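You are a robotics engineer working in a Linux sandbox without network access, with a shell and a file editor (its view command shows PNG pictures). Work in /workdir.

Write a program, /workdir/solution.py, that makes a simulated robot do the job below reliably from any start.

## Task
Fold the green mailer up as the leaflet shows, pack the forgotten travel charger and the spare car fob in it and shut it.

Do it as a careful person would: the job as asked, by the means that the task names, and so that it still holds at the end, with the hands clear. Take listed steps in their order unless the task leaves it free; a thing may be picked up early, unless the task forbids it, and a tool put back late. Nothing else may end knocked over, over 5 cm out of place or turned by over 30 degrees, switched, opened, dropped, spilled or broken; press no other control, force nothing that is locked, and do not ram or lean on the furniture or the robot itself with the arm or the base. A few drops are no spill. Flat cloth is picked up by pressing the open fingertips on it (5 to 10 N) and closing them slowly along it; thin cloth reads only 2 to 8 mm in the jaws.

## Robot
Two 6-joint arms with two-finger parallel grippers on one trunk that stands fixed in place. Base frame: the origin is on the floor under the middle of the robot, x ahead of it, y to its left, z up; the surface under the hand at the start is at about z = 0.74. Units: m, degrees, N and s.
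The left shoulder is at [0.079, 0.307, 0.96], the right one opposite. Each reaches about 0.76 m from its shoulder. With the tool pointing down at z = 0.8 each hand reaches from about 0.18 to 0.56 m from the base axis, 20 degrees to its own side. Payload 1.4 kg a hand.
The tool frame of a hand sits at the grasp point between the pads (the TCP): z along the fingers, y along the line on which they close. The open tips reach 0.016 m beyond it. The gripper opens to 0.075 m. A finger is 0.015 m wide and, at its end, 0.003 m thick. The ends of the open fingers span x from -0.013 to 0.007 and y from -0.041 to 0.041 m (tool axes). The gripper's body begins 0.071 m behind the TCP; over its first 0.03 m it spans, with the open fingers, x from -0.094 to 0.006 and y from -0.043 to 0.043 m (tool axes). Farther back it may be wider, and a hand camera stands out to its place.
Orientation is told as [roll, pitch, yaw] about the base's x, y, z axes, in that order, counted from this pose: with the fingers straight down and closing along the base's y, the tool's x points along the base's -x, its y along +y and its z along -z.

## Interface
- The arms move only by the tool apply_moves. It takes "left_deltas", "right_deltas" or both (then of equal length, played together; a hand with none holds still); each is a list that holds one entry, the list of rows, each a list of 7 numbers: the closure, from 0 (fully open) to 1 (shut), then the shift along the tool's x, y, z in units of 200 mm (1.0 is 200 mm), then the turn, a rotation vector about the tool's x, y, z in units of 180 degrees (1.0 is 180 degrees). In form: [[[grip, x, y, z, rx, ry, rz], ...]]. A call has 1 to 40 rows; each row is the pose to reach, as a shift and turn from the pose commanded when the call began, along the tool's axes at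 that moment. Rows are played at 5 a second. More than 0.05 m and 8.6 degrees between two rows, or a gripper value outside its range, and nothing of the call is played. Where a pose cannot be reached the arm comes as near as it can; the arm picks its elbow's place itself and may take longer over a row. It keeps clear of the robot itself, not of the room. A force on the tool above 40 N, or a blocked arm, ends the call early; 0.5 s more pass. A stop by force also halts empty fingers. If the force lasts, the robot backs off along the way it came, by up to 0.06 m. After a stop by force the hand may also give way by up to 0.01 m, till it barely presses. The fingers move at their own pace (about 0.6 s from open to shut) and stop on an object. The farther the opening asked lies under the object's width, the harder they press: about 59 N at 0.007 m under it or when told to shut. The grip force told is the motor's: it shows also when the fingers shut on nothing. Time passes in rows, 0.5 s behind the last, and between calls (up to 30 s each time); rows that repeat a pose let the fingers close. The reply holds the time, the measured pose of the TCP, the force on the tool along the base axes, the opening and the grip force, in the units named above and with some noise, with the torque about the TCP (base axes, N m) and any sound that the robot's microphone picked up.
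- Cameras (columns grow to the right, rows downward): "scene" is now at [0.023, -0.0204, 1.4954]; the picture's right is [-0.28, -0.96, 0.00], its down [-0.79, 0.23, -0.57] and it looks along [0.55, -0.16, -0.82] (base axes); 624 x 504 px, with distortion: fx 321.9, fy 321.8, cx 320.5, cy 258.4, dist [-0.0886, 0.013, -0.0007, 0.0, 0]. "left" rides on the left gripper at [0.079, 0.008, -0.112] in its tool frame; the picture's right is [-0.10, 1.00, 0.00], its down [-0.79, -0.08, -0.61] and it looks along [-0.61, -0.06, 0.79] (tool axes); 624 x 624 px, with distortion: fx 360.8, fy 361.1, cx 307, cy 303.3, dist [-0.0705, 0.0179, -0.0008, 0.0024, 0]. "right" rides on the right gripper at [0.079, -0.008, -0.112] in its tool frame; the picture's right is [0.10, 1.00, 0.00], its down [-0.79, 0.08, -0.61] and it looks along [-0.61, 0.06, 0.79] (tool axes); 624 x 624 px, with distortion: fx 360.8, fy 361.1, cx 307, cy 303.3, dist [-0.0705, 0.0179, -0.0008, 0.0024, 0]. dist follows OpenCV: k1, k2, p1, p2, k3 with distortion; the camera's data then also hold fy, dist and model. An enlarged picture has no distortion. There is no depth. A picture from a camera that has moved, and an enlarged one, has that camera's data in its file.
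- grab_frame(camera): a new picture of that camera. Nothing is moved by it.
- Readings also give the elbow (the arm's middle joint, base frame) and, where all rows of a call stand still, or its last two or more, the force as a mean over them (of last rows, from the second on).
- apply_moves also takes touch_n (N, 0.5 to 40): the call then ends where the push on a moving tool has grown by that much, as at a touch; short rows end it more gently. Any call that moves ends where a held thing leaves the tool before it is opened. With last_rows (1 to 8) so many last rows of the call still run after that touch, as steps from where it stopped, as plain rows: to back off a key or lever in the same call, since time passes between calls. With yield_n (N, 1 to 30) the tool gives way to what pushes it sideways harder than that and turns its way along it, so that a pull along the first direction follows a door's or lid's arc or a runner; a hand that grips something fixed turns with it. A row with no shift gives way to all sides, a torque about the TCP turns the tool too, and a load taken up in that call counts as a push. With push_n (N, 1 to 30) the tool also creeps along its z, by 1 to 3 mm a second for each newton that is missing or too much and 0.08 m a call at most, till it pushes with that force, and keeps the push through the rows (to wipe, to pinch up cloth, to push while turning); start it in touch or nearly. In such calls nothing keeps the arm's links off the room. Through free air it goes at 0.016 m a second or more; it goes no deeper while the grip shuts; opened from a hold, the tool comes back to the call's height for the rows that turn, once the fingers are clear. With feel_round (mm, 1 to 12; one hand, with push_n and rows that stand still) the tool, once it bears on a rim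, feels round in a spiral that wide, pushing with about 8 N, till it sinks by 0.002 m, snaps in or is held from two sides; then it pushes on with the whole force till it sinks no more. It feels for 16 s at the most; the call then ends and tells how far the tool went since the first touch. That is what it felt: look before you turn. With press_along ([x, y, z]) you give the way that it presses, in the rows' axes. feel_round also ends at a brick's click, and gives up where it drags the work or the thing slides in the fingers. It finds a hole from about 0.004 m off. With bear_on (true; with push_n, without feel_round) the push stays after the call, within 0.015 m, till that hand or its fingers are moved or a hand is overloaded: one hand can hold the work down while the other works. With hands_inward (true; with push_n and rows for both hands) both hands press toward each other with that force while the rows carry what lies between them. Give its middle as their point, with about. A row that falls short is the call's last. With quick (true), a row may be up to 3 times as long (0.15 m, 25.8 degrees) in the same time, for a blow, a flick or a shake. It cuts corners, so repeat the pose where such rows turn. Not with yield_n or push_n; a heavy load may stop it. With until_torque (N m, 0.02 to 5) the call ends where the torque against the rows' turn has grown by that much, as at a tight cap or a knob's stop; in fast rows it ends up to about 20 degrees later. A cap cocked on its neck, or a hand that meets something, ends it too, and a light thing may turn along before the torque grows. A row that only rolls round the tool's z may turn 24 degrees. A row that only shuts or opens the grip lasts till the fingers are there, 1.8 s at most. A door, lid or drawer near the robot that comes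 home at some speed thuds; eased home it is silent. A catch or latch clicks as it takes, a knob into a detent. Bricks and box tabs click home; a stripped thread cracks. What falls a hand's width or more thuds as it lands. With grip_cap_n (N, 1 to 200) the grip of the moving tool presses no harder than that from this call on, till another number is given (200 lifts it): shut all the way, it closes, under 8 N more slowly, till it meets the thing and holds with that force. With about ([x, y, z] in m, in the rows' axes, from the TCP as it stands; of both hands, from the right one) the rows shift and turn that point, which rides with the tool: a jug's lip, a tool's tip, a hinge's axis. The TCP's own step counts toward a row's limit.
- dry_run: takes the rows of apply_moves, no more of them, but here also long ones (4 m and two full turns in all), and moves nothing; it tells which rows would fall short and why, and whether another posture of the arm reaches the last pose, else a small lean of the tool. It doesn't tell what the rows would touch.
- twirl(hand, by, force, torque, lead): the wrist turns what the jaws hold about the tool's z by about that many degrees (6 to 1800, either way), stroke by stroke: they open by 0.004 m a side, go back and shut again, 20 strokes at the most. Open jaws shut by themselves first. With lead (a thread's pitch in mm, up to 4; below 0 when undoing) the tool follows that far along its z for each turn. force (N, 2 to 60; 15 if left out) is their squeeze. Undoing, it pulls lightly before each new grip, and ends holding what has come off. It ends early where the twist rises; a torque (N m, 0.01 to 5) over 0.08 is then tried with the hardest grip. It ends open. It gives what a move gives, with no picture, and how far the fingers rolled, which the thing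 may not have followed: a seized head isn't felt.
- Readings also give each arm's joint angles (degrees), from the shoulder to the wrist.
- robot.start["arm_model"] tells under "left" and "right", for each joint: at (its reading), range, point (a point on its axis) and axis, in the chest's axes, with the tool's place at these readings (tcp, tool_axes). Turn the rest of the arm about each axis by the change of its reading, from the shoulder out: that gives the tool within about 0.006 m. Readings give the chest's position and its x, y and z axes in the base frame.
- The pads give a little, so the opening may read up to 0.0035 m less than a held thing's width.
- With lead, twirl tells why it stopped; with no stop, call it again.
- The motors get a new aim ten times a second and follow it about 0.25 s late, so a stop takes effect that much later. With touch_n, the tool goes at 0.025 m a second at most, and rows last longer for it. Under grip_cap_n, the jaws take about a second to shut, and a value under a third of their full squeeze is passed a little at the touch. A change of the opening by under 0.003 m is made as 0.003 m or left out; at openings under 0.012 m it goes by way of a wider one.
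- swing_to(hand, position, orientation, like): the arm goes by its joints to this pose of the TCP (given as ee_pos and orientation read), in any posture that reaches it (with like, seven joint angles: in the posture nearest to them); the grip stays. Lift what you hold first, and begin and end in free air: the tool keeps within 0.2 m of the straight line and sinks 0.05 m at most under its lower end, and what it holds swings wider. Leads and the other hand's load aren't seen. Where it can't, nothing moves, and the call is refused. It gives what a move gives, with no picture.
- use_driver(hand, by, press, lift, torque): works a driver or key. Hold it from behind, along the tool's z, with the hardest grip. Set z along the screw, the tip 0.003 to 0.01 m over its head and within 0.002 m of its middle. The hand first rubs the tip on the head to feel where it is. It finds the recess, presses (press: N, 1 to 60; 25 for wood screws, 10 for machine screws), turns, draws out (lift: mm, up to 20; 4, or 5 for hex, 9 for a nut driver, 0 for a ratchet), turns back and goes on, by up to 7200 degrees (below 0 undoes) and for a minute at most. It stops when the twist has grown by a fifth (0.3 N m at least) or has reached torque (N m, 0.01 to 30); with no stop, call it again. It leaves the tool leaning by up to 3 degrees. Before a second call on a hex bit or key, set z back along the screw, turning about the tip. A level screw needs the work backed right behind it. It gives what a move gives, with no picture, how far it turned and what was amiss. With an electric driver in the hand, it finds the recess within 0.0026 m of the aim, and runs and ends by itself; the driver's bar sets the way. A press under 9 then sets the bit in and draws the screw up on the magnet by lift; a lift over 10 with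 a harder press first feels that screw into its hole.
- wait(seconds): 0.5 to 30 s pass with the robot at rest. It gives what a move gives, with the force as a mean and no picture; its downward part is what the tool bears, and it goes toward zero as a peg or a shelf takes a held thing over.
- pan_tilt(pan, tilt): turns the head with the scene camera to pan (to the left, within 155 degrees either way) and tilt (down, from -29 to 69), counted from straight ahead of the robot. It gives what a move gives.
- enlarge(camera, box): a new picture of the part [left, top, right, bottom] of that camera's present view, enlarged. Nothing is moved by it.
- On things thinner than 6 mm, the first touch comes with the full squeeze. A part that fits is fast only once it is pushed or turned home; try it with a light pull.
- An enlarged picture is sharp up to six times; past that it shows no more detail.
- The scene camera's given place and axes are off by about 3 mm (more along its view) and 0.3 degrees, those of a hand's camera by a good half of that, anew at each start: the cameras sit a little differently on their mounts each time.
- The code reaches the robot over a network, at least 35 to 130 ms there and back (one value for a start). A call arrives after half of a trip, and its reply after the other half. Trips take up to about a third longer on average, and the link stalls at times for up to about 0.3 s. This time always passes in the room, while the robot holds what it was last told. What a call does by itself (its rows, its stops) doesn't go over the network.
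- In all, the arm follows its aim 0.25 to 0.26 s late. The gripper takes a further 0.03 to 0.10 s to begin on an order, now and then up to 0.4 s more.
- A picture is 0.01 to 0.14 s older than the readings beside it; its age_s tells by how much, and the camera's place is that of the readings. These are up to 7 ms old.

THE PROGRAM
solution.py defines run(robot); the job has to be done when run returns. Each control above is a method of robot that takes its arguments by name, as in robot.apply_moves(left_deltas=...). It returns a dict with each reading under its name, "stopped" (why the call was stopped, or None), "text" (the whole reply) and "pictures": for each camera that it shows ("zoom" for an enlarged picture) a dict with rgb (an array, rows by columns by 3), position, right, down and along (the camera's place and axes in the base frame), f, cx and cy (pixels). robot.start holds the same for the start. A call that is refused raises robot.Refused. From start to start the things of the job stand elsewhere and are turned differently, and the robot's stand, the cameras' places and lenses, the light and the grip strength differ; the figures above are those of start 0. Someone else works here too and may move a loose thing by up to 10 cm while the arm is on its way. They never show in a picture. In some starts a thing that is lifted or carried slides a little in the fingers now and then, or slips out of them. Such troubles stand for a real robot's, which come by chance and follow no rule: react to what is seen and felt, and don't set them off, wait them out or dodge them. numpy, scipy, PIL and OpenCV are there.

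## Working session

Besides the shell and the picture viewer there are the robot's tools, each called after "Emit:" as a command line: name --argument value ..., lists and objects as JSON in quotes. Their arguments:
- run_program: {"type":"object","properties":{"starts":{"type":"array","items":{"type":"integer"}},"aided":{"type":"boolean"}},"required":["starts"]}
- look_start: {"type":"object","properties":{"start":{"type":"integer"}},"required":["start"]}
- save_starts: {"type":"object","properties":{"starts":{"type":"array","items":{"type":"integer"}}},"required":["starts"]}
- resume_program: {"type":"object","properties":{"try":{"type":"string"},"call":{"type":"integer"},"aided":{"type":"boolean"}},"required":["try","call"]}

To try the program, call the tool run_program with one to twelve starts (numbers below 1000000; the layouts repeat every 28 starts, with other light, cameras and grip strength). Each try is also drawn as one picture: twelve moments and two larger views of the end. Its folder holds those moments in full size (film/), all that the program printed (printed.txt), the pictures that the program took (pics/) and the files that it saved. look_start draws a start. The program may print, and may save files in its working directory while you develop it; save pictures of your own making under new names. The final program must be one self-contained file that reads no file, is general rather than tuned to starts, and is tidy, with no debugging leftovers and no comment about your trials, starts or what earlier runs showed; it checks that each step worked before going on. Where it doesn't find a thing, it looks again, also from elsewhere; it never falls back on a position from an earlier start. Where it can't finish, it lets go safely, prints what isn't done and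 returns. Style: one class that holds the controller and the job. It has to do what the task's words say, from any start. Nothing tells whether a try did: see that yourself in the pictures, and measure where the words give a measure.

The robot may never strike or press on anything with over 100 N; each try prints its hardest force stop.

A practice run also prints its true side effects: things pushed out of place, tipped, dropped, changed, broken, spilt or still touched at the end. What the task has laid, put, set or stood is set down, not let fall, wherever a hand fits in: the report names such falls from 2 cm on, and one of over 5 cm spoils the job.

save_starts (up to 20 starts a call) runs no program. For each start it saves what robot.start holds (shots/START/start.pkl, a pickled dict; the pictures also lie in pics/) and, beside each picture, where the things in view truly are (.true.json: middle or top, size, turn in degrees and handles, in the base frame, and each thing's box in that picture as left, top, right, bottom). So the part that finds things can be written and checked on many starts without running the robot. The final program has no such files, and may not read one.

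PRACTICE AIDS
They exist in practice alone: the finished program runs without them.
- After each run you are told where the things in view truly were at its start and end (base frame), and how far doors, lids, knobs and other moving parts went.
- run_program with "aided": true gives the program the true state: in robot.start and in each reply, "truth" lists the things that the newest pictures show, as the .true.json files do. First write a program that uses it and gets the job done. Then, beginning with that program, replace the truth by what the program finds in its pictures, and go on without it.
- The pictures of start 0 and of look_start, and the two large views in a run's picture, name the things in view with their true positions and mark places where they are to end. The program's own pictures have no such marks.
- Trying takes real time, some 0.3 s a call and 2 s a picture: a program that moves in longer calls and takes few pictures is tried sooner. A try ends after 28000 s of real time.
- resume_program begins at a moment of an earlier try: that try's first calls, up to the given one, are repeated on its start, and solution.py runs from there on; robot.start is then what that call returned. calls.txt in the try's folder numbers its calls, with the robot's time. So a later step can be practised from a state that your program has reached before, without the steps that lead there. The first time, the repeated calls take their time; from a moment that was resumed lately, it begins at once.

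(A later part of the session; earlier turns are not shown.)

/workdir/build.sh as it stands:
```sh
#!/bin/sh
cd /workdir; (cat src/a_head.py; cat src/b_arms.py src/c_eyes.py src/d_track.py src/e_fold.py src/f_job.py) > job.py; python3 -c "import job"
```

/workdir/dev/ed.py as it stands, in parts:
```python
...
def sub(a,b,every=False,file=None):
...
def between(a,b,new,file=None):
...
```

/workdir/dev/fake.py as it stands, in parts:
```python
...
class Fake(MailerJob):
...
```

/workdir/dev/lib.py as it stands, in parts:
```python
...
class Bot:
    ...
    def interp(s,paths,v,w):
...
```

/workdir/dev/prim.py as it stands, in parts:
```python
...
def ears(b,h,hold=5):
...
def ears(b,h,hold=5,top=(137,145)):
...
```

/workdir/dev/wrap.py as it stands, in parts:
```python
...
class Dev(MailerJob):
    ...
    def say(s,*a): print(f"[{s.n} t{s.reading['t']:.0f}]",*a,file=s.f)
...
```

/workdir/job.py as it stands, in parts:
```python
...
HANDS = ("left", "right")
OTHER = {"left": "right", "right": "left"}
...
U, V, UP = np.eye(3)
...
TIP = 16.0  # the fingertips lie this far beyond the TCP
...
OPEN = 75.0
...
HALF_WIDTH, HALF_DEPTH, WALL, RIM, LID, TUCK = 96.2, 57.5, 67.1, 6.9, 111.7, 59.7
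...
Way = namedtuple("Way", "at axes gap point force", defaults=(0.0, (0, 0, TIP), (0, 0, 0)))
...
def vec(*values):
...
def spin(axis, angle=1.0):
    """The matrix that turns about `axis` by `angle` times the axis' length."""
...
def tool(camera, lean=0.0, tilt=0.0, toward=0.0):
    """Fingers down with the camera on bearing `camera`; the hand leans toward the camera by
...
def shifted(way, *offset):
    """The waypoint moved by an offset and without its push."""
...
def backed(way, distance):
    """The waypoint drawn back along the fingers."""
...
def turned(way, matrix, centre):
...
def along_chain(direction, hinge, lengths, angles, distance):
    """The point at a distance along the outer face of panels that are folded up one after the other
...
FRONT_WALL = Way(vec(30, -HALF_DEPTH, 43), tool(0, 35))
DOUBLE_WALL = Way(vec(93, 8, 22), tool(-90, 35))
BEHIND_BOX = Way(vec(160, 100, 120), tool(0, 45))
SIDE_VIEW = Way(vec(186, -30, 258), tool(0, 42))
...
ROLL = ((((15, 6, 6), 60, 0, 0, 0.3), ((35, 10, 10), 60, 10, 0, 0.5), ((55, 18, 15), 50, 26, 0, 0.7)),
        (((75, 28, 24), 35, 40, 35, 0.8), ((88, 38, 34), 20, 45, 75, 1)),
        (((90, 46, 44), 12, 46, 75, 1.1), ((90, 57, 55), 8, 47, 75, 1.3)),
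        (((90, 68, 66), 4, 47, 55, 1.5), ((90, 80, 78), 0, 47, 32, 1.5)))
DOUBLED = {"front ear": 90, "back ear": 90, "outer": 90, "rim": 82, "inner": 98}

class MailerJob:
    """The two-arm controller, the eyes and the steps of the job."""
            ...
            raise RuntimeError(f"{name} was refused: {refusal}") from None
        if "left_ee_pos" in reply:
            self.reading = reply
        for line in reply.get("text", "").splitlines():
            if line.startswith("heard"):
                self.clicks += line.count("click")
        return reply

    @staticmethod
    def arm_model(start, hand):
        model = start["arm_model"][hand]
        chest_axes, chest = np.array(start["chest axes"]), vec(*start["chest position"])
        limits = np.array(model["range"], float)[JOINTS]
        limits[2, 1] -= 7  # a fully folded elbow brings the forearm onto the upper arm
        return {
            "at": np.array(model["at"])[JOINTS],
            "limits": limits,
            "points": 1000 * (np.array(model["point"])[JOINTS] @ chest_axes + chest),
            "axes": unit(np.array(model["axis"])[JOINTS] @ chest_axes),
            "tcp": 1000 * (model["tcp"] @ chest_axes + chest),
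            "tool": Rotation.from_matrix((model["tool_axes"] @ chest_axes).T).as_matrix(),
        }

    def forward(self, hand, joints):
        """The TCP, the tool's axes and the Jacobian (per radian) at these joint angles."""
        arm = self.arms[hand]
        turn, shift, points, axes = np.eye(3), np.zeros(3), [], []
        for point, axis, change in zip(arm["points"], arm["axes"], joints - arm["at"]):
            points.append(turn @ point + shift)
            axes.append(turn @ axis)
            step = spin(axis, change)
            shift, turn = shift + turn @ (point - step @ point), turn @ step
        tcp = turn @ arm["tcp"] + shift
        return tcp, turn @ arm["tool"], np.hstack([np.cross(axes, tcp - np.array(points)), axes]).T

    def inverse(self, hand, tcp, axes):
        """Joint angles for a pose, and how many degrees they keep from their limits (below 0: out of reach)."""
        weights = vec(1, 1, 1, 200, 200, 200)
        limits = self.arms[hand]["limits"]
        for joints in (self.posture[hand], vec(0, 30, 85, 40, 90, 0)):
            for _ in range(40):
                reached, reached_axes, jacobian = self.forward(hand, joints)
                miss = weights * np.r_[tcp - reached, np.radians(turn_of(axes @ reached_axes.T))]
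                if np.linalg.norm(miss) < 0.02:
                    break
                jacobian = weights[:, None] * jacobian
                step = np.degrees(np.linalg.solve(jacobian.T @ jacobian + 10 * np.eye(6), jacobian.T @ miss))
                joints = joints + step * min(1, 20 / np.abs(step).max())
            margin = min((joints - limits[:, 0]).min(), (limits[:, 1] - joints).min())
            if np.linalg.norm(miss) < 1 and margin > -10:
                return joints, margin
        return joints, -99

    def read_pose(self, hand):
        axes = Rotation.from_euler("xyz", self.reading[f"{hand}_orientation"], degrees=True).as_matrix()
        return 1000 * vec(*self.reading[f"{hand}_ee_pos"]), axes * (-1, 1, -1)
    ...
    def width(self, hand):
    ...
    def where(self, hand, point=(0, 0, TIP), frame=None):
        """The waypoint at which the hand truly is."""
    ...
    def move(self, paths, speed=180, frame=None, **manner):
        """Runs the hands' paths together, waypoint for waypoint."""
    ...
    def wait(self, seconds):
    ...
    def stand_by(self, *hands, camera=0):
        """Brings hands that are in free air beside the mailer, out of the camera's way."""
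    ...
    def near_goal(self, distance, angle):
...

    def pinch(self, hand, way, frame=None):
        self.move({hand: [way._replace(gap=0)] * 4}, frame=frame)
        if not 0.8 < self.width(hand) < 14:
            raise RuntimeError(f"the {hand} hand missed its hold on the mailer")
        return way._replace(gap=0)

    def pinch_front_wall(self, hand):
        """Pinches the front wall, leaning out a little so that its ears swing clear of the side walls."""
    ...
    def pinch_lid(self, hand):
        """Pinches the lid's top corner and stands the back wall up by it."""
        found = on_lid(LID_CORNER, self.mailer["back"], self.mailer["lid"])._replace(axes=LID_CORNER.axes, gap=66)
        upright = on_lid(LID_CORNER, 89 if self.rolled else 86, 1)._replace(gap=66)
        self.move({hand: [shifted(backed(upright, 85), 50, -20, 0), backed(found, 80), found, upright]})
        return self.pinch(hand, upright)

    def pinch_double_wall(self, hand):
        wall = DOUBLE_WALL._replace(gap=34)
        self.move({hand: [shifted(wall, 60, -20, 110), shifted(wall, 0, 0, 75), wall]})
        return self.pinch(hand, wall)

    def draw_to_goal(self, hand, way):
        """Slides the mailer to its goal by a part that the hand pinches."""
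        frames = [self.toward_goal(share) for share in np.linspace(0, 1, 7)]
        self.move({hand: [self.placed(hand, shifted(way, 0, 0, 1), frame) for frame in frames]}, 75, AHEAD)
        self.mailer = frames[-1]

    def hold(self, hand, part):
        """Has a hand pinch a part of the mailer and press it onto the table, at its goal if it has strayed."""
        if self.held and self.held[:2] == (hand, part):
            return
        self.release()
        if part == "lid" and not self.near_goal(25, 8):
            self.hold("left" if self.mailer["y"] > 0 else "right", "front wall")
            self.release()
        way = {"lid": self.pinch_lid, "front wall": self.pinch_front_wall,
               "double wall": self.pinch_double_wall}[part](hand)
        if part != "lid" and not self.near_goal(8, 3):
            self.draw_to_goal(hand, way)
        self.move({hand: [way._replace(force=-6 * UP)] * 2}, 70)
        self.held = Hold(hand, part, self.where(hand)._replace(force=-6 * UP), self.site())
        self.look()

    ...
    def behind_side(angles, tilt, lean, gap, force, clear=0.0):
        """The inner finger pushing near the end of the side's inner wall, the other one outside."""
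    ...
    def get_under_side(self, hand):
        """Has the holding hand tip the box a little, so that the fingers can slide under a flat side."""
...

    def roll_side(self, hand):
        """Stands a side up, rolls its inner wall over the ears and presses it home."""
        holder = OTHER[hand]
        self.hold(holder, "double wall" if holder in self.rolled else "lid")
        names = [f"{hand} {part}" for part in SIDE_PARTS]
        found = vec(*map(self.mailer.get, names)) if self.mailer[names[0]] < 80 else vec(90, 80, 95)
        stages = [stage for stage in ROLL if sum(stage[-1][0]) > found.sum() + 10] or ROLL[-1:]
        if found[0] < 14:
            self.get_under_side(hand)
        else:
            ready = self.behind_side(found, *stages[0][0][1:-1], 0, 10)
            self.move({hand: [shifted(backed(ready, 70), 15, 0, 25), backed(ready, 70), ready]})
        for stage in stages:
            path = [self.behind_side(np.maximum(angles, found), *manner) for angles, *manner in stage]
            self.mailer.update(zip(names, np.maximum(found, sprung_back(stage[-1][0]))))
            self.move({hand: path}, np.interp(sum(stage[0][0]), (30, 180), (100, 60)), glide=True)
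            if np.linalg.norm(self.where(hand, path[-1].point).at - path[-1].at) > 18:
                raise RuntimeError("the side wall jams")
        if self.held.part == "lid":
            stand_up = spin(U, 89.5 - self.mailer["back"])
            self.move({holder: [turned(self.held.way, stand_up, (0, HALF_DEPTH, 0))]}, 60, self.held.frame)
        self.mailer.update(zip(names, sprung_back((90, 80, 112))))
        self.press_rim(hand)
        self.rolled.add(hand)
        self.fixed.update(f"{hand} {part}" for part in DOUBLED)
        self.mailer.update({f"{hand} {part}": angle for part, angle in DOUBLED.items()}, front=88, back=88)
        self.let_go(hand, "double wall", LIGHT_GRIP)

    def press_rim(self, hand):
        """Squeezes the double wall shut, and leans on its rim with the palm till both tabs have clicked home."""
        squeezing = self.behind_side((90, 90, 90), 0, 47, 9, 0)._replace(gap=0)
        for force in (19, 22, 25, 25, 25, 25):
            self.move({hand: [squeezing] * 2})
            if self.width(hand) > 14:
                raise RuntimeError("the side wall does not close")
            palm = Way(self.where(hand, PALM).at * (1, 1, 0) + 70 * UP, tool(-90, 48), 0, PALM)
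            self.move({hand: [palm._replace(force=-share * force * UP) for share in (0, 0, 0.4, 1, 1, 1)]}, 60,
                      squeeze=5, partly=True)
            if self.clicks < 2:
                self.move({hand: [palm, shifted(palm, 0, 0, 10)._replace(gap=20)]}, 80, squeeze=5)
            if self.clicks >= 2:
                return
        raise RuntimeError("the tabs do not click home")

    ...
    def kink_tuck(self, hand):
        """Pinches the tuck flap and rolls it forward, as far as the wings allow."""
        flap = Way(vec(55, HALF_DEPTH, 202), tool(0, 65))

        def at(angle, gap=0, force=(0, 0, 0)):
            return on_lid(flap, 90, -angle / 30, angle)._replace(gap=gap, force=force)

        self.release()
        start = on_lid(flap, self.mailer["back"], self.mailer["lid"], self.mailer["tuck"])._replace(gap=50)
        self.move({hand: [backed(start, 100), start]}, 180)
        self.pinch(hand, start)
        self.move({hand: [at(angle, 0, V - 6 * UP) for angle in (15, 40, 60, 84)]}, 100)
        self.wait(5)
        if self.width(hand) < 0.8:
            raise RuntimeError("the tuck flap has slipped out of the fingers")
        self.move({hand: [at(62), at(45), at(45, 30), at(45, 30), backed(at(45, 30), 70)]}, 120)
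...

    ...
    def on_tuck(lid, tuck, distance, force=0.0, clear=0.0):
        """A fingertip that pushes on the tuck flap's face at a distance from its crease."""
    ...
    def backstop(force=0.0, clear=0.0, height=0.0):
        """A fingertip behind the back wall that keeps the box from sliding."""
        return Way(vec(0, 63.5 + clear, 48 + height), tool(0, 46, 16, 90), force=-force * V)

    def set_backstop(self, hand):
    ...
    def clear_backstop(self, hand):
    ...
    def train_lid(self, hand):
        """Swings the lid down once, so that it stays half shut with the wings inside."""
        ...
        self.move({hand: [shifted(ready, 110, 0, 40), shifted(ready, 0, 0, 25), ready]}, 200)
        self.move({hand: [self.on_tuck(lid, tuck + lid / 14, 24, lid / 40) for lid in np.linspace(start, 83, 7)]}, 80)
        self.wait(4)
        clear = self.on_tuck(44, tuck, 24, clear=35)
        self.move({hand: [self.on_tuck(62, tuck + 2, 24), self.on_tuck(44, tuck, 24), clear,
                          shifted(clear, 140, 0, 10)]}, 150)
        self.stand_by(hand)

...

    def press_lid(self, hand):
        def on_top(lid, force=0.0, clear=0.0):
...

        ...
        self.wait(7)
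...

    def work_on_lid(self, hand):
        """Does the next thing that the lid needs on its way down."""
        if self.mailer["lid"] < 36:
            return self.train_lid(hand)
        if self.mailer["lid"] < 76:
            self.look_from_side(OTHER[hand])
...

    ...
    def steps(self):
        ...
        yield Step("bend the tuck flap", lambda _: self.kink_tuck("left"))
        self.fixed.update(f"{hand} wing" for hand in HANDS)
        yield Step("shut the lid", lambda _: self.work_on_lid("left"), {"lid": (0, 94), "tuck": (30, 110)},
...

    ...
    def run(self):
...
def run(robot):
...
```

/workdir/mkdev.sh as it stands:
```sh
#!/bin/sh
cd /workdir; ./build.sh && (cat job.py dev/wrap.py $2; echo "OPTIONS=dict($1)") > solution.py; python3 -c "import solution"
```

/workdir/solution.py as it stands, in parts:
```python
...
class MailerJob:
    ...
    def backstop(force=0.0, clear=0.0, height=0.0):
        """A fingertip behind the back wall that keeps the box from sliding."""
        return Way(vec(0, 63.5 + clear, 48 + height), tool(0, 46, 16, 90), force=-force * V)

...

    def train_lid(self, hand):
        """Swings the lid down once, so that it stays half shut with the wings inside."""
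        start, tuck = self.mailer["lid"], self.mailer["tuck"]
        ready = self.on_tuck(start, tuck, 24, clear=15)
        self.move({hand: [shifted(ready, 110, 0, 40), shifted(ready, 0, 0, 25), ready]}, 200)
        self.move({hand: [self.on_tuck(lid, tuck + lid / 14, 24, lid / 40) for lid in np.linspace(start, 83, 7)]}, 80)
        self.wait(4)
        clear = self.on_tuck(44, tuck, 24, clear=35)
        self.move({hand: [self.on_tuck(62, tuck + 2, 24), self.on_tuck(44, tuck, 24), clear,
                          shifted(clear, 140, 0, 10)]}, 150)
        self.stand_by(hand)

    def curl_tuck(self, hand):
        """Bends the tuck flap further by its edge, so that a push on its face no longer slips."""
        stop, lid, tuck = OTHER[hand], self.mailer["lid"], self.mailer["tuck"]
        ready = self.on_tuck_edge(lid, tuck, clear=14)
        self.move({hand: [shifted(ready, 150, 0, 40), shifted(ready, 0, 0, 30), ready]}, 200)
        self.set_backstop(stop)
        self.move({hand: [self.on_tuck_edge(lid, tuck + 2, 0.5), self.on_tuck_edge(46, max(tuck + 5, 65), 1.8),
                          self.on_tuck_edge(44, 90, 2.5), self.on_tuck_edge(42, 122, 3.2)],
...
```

```bash
cd /workdir; PYTHONPATH=dev python3 - <<'X'
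from ed import *
between('''    @staticmethod
    def astride_tuck(''','''    def press_lid(self, hand):''','''    @staticmethod
    def astride_tuck(lid, tuck, distance, force=0.0, gap=OPEN, clear=0.0):
        """The near finger's pad that pushes on the tuck flap's face, with the far finger over the lid."""
        at, inward = along_chain(V, HALF_DEPTH, (WALL, LID), (90, lid, tuck), WALL + LID + distance)
        axes = tool(0, 42, np.interp(lid + tuck, (125, 160, 180), (11, 14, 31)), -90)
        return Way(at - clear * inward, axes, gap, (5, gap / 2, TIP), force * inward)

    def tuck_in(self, hand):
        """Pushes the tuck flap in high over the front wall, and then the lid down till the flap stays inside.
        The finger slides toward the crease at first. The arm gives way, so each stage's lag is made up for."""
        stop, start = OTHER[hand], (self.mailer["lid"], self.mailer["tuck"], 51)
        ready = self.astride_tuck(*start, clear=35)
        self.move({hand: [shifted(ready, 150, 0, 20), ready, self.astride_tuck(*start, clear=8)]}, 200)
        self.set_backstop(stop)
        lag = np.zeros(3)
        for stage in ((*start, 0.5), *TUCK_PUSHES):
            way = self.astride_tuck(*stage)
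            self.move({hand: [way._replace(at=way.at + lag)], stop: [self.backstop(0.9 * stage[3])]}, 55, glide=True)
            slid = max(self.where(stop).at[1] - self.backstop().at[1], 0) * V
            miss = (way.at + slid - self.where(hand, way.point).at) * (V + UP)
            lag = np.clip(lag + 0.8 * miss, -9, 9)
        eased = shifted(self.astride_tuck(68, 104, 39, gap=52), *slid)
        clear = shifted(eased, 0, -14, 6)._replace(gap=OPEN, point=(5, OPEN / 2, TIP))
        self.move({hand: [eased._replace(force=V), clear, shifted(clear, 0, 0, 65), shifted(clear, 150, 0, 80)],
                   stop: [self.backstop(1), self.backstop(0, slid[1])]}, 100, glide=True)
        self.clear_backstop(stop)

    def draw_nearer(self):
        """Pushes a box that has been shoved away back to its goal, with a fingertip of each hand behind it."""
        def behind(*ways):
            return dict.fromkeys(HANDS, [shifted(way, 70, 0, 0) for way in ways])

        goal = dict(self.goal, y=self.mailer["y"])
        self.move(behind(BEHIND_BOX, self.backstop(0, 31, 20), self.backstop(0, 8)), 200)
        self.move(behind(self.backstop(), self.backstop()), 60, goal)
        self.mailer.update(goal)
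        self.move(behind(self.backstop(0, 20), self.backstop(0, 31, 40), BEHIND_BOX), 200)
        self.stand_by()

''')
sub('''DOUBLED = {''','''# The stages in which the tuck flap is pushed in: the angles of the lid and the flap, the finger's distance
# from the crease, its push and, where it is not fully open, the gap of the jaws.
TUCK_PUSHES = ((53, 72, 46, 1.4), (54, 83, 43, 2), (51, 97, 41, 2.7), (49, 112, 40, 3.3), (55, 113, 40, 3.4, 54),
               (61, 113, 40, 3.4, 52), (68, 112, 39, 3.4, 52))
DOUBLED = {''')
sub('Way(vec(0, 63.5 + clear, 48 + height)','Way(vec(-10, 63.5 + clear, 48 + height)')
sub('np.linspace(start, 83, 7)]}, 80)','np.linspace(start, 79, 7)]}, 80)')
sub('''        clear = self.on_tuck(44, tuck, 24, clear=35)
        self.move({hand: [self.on_tuck(62, tuck + 2, 24), self.on_tuck(44, tuck, 24), clear,
                          shifted(clear, 140, 0, 10)]}, 150)
''','''        clear = self.on_tuck(41, tuck, 24, clear=35)
        self.move({hand: [self.on_tuck(60, tuck + 2, 24), self.on_tuck(41, tuck, 24), clear,
                          shifted(clear, 140, 0, 10)]}, 150)
        self.mailer["lid"] = 41.0
''')
sub('''        if self.mailer["lid"] < 36:
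            return self.train_lid(hand)
''','''        if self.mailer["lid"] < 30:
            return self.train_lid(hand)
        if not self.near_goal(65, 10):
            return self.draw_nearer()
''')
sub('''self.fixed.update(f"{hand} wing" for hand in HANDS)''','''self.fixed.update(("front", "back", "left wing", "right wing"))
        self.mailer.update(front=89.0, back=90.0)''')
# second side by the lid
sub('''        holder = OTHER[hand]
        self.hold(holder, "double wall" if holder in self.rolled else "lid")
''','''        holder = OTHER[hand]
        self.hold(holder, "lid")
''')
between('''    def pinch_double_wall(''','''    def draw_to_goal(''','')
sub('''        way = {"lid": self.pinch_lid, "front wall": self.pinch_front_wall,
               "double wall": self.pinch_double_wall}[part](hand)
''','''        way = self.pinch_lid(hand) if part == "lid" else self.pinch_front_wall(hand)
''')
sub('''DOUBLE_WALL = Way(vec(93, 8, 22), tool(-90, 35))
''','')
sub('89 if self.rolled else 86, 1)','88 if self.rolled else 86, 1)')
sub('''        if self.held.part == "lid":
            stand_up = spin(U, 89.5 - self.mailer["back"])
            self.move({holder: [turned(self.held.way, stand_up, (0, HALF_DEPTH, 0))]}, 60, self.held.frame)
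''','''        stand_up = spin(U, 89.5 - self.mailer["back"])
        self.move({holder: [turned(self.held.way, stand_up, (0, HALF_DEPTH, 0))]}, 60, self.held.frame)
''')
sub('''            self.get_under_side(hand)
        else:
''','''            self.get_under_side(hand)
        elif found[0] < 80 and found[1] + found[2] > 78:
            self.stand_side_up(hand, found[0])
            stages = ROLL[-1:]
        else:
''')
sub('''    def roll_side(self, hand):''','''    def stand_side_up(self, hand, outer):
        """Stands up a side that has sprung open with its inner wall already bent in. The outer finger does that,
        so that the inner wall keeps clear of the ears."""
        def outside(angle, tilt, lean, force=0.0, gap=OPEN, clear=0.0):
            at, inward = along_chain(U, HALF_WIDTH, (), (angle,), 52)
            return Way(at + 0.55 * lean * V - clear * inward, tool(-90, lean, tilt), gap, (5, -gap / 2, TIP),
                       force * inward)

        ready = outside(outer, 62, 20, clear=10)
        self.move({hand: [shifted(backed(ready, 70), 15, 0, 25), backed(ready, 70), ready]})
        self.move({hand: [outside(max(outer, 70), 48, 34, 1.2), outside(91, 34, 44, 2), outside(91, 14, 47, 2, 58),
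                          self.behind_side((90, 57, 55), 8, 47, 55, 1.3)]}, 70, glide=True)

    def roll_side(self, hand):''')
# late grip
sub('''    def pinch(self, hand, way, frame=None):
        self.move({hand: [way._replace(gap=0)] * 4}, frame=frame)
        if not 0.8 < self.width(hand) < 14:
            raise''','''    def pinch(self, hand, way, frame=None):
        self.move({hand: [way._replace(gap=0)] * 4}, frame=frame)
        if not self.holds_card(hand):
            raise''')
sub('''    def pinch(self, hand, way, frame=None):''','''    def holds_card(self, hand):
        """Whether the jaws have shut on card. They are given more time if they are still wide."""
        if self.width(hand) > 11:
            self.wait(1)
        return 0.8 < self.width(hand) < 14

    def pinch(self, hand, way, frame=None):''')
sub('''            if self.width(hand) > 14:
                raise RuntimeError("the side wall does not close")''','''            if not self.holds_card(hand):
                raise RuntimeError("the side wall does not close")''')
sub('''        if self.width(hand) < 0.8:
            raise RuntimeError("the tuck flap has''','''        if not self.holds_card(hand):
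            raise RuntimeError("the tuck flap has''')
X
./build.sh; python3 dev/fake.py 4 audit 2>&1 | grep -E "roll in|shut the lid|MARGIN|FAILED|Error" | cut -c1-220 | head -70; grep -n "def wait" -A2 job.py
```

```text
  4 roll in the left side [10/4] l:left front ear/fin -0@1, l:left back ear/fin -0@1, l:left back ear/tip -1@0, l:left inner/body -1@1, l:left inner/fin -1@0
  4 roll in the left side [12/16] l:left front ear/body 4@0, l:left front ear/fin -1@0, l:left back ear/fin -1@0, l:left back ear/tip -1@0, l:left outer/body 0@0, l:left outer/fin -1@0, l:left outer/tip -1@0, l:left rim/
294 roll in the left side
  4 roll in the right side [4/8] l:lid/fin 0@0, l:lid/tip -0@0, l:tuck/fin -1@0, l:tuck/tip 1@0, l:left wing/fin 6@0
  4 roll in the right side [15/4] r:right front ear/fin -0@1, r:right back ear/fin -1@1, r:right back ear/tip -1@0, r:right inner/body -1@1, r:right inner/fin -1@0
  4 roll in the right side [17/16] r:right front ear/body 4@0, r:right front ear/fin -1@0, r:right back ear/fin -1@0, r:right back ear/tip -1@0, r:right outer/body 0@0, r:right outer/fin -1@0, r:right outer/tip -1@0, r:r
324 roll in the right side
  4 shut the lid [3/22] l:tuck/fin -1@1, l:tuck/tip -1@4
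  4 shut the lid [8/24] r:back/fin 1@23, r:back/tip 0@23, r:lid/fin 2@23, r:lid/tip 7@23
  4 shut the lid [16/24] r:back/fin 1@23, r:back/tip 0@23, r:lid/fin 2@23, r:lid/tip 7@23
  4 shut the lid [21/2] arms fin/body 22@1
  4 shut the lid [32/8] l:lid/tip -1@0
518 shut the lid
375:    def wait(self, seconds):
376-        self.call("wait", seconds=seconds)
377-
```

```bash
cd /workdir; cat > dev/x_inject.py <<'X'

class Dev(Dev):
    def press_rim(s,h):
        k=s.kind()
        if k==len(s.rolled) and not getattr(s,'injected',0):
            s.injected=1; s.say('INJECT press_rim')
            s.move({h:[s.behind_side((90,90,90),0,47,9,0)._replace(gap=0)]*2}); raise RuntimeError('injected')
        MailerJob.press_rim(s,h)
    def kind(s):
        if not hasattr(s,'kind_'): s.kind_=int(abs(s.robot.start['left_ee_pos'][0])*1e4+.5)%5
        return s.kind_
    def curl_tuck(s,h):
        if s.kind() in(2,3) and not getattr(s,'injected',0):
            s.injected=1; s.say('INJECT draw_nearer'); return s.draw_nearer()
        MailerJob.curl_tuck(s,h)
X
cat > tmp/chk2.py <<'X'
import sys; sys.path.insert(0,'dev')
from fake import *
class F(Fake):
    def move(s,paths,speed=180,frame=None,**kw):
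        return Fake.move(s,paths,max(speed,121) if s.fast else speed,frame,**kw)
    fast=False
    def attempt(s,step):
        if step.what.startswith('roll in the left') :
            s.what='X stand'; s.n=0; s.end={}; s.hold('right','lid'); keep=dict(s.mailer); s.mailer.update({'left outer':49,'left rim':52,'left inner':48}); s.stand_side_up('left',49); s.mailer=keep; s.stand_by('left')
        if step.what.startswith('shut'):
            for x,yaw in((470,-102),(480,-80),(420,-90)):
                s.what='X draw'; s.n=0; s.end={}; s.mailer.update(lid=42,tuck=66,x=x,yaw=yaw); s.draw_nearer()
            s.what='X tuck'; s.mailer.update(x=450,yaw=-99); s.tuck_in('left'); s.mailer.update(x=450,yaw=-81); s.tuck_in('left'); raise SystemExit
        Fake.attempt(s,step)
F(4,True).run()
X
python3 tmp/chk2.py 2>&1 | grep -E " X |Error|line" | cut -c1-250
```

```text
  4 X stand [3/24] l:left back ear/tip -1@1, l:left back ear/fin 6@0
  MARGIN 4 X draw 1 left -99 [204. 616. 120.] [   0.   83.    0.  107.   46. -106.]
  File "/workdir/job.py", line 1559, in run
  File "/workdir/tmp/chk2.py", line 12, in attempt
  File "/workdir/job.py", line 1462, in draw_nearer
  File "/workdir/tmp/chk2.py", line 5, in move
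  File "/workdir/dev/fake.py", line 67, in move
  File "/workdir/job.py", line 307, in joints_for
    raise RuntimeError(f"the {hand} hand cannot reach a place on its path")
RuntimeError: the left hand cannot reach a place on its path
  File "/workdir/tmp/chk2.py", line 15, in <module>
  File "/workdir/job.py", line 1564, in run
  File "/workdir/dev/fake.py", line 54, in withdraw
    if s.what: raise SystemError(s.what)
SystemError: X draw
```

```bash
cd /workdir; PYTHONPATH=dev python3 - <<'X'
from ed import *
between('''        def behind(*ways):''','''    def press_lid(self, hand):''','''        def behind(clear=0.0, height=0.0):
            return shifted(self.backstop(0, clear, height), 65, 0, 0)

        beside, goal = BEHIND_BOX._replace(at=vec(160, 75, 100)), dict(self.goal, y=self.mailer["y"])
        self.move(dict.fromkeys(HANDS, [beside, behind(22, 15), behind(8)]), 200)
        self.move(dict.fromkeys(HANDS, [behind()] * 2), 60, goal)
        self.mailer.update(goal)
        self.move(dict.fromkeys(HANDS, [behind(20), behind(25, 25), beside]), 200)
        self.stand_by()

''')
sub('self.near_goal(65, 10)','self.near_goal(60, 10)')
X
./build.sh; python3 tmp/chk2.py 2>&1 | grep -E " X |Error|line" | cut -c1-250
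```

```text
  4 X stand [3/24] l:left back ear/fin 6@0, l:left back ear/tip -1@1
  MARGIN 4 X draw 1 left -99 [141. 577. 100.] [  7.  79.  11.  95.  45. -97.]
  MARGIN 4 X draw 1 left -99 [ 36. 565.  63.] [ 17.  75.  30.  83.  43. -81.]
  MARGIN 4 X draw 1 left -99 [ 39. 551.  48.] [ 17.  94.  -5.  98.  43. -80.]
  4 X draw [1/30] l:leaflet -6@27, r:leaflet 10@27, l:back/fin 1@29, l:back/tip 7@29, l:lid/fin 1@29, l:left back ear/fin 7@29, l:left wing/fin 2@29, l:left rim/fin 4@29, l:left inner/fin 4@29
  4 X draw [2/20] l:leaflet 1@0
  MARGIN 4 X draw 1 right -99 [145. 582. 100.] [  6.  80.  10.  94.  45. -95.]
  MARGIN 4 X draw 1 right -99 [ 39. 574.  63.] [ 16.  76.  28.  83.  43. -79.]
  MARGIN 4 X draw 1 right -99 [ 42. 560.  48.] [ 17.  75.  33.  75.  43. -76.]
  4 X draw [1/22] r:leaflet -11@19, l:leaflet -6@19, r:back/fin -1@21, r:back/tip 7@21, r:lid/fin -1@21, r:right back ear/fin 7@21, r:right wing/fin 0@21, r:right rim/fin 3@21, r:right inner/fin 3@21
  4 X draw [2/20] l:leaflet 12@0, r:leaflet 7@0
  4 X tuck [6/24] r:leaflet 2@19, r:back/fin 1@23, r:back/tip 0@23, r:lid/fin 2@23, r:lid/tip 7@23
  4 X tuck [11/2] arms fin/body 22@1
  4 X tuck [16/16] r:leaflet 2@5
  MARGIN 4 X tuck 19 right -99 [142. 574. 120.] [  7.  77.  10.  95.  45. -93.]
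  MARGIN 4 X tuck 19 right -99 [-25. 542.  68.] [ 23.  74.  32.  72.  42. -67.]
  MARGIN 4 X tuck 19 right -99 [-22. 522.  48.] [ 24.  92.  -1.  89.  42. -68.]
  MARGIN 4 X tuck 19 right -99 [-20. 511.  48.] [ 24.  90.   2.  88.  42. -68.]
  4 X tuck [19/28] r:leaflet 2@16, r:back/fin -1@27, r:lid/fin -1@27, r:back/tip -0@27, r:lid/tip 6@27
  MARGIN 4 X tuck 20 right -99 [-20. 511.  48.] [ 24.  90.   2.  88.  42. -68.]
  4 X tuck [20/2] arms tip/body 29@1
  MARGIN 4 X tuck 21 right -99 [-20. 511.  48.] [ 24.  90.   2.  89.  42. -67.]
  4 X tuck [21/6] arms tip/body 30@0
  MARGIN 4 X tuck 22 right -99 [-20. 511.  48.] [ 24.  90.   2.  90.  42. -67.]
  4 X tuck [22/2] arms fin/body 29@1
  MARGIN 4 X tuck 23 right -99 [-20. 511.  48.] [ 24.  90.   2.  90.  41. -67.]
  4 X tuck [23/2] arms fin/body 19@1
  MARGIN 4 X tuck 24 right -99 [-20. 511.  48.] [ 25.  90.   2.  91.  41. -67.]
  4 X tuck [24/2] arms fin/body 10@1
  MARGIN 4 X tuck 25 right -99 [-20. 511.  48.] [ 25.  91.   2.  91.  41. -67.]
  4 X tuck [25/4] arms fin/body 23@0
  MARGIN 4 X tuck 26 right -99 [-20. 511.  48.] [ 25.  91.   2.  91.  41. -67.]
  MARGIN 4 X tuck 27 right -99 [-20. 511.  48.] [ 25.  91.   2.  91.  41. -67.]
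  MARGIN 4 X tuck 28 right -99 [-20. 511.  48.] [ 24.  90.   2.  89.  42. -68.]
  MARGIN 4 X tuck 28 right -99 [-20. 511.  48.] [ 24.  90.   2.  88.  42. -68.]
  MARGIN 4 X tuck 28 right -99 [-20. 511.  48.] [ 24.  90.   2.  88.  42. -68.]
  MARGIN 4 X tuck 28 right -99 [-20. 511.  48.] [ 24.  90.   2.  88.  42. -68.]
  MARGIN 4 X tuck 29 right -99 [-23. 531.  48.] [ 24.  93.  -3.  89.  42. -68.]
  MARGIN 4 X tuck 29 right -99 [-25. 542.  88.] [ 23.  73.  30.  76.  42. -68.]
  MARGIN 4 X tuck 29 right -99 [142. 574. 120.] [  7.  77.  10.  95.  45. -93.]
  4 X tuck [29/16] r:back/fin 4@0, r:lid/fin 4@0, r:leaflet 2@12
```

```bash
cd /workdir; PYTHONPATH=dev python3 - <<'X'
from ed import *
between('''    def train_lid(self, hand):''','''    def curl_tuck(''','''    def train_lid(self, hand):
        """Swings the lid down once, so that it stays half shut with the wings inside."""
        def pushes(first, last):
            return [self.on_tuck(lid, tuck + lid / 14, 24, lid / 40) for lid in np.linspace(first, last, 4)]

        stop, start, tuck = OTHER[hand], self.mailer["lid"], self.mailer["tuck"]
        ready = self.on_tuck(start, tuck, 24, clear=15)
        self.move({hand: [shifted(ready, 110, 0, 40), shifted(ready, 0, 0, 25), ready]}, 200)
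        self.move({hand: pushes(start, 50)}, 80)
        self.set_backstop(stop)
        self.move({hand: pushes(50, 78), stop: [self.backstop(force) for force in (0, 0.3, 0.6, 1)]}, 80)
        self.wait(4)
        clear = self.on_tuck(41, tuck, 24, clear=35)
        self.move({hand: [self.on_tuck(60, tuck + 2, 24), self.on_tuck(41, tuck, 24), clear,
                          shifted(clear, 140, 0, 10)], stop: [self.backstop()]}, 150)
        self.mailer["lid"] = 41.0
        self.clear_backstop(stop)

''')
sub('tool(0, 46, 16, 90)','tool(0, 45, 14, 90)')
sub('self.near_goal(60, 10)','self.near_goal(50, 10)')
X
./build.sh; python3 dev/fake.py 4 audit 2>&1 | grep -E "shut the lid|MARGIN|FAILED|Error" | cut -c1-220 | head -70; ./mkdev.sh "" dev/x_inject.py; tail -1 solution.py
```

```text
  4 shut the lid [3/38] r:back/fin 1@37, r:back/tip 1@37, r:lid/fin 2@37, r:lid/tip 6@37
  4 shut the lid [5/22] l:tuck/fin -1@2, r:back/fin 1@0, r:back/tip 1@0, r:lid/fin 2@0, r:lid/tip 6@0, l:tuck/tip -1@4
  4 shut the lid [11/24] r:back/fin 1@23, r:back/tip 1@23, r:lid/fin 2@23, r:lid/tip 6@23
  4 shut the lid [19/24] r:back/fin 1@23, r:back/tip 1@23, r:lid/fin 2@23, r:lid/tip 6@23
  4 shut the lid [23/2] arms fin/body 27@1
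  4 shut the lid [24/2] arms fin/body 18@1
  4 shut the lid [35/8] l:lid/tip -1@0
525 shut the lid
OPTIONS=dict()
```

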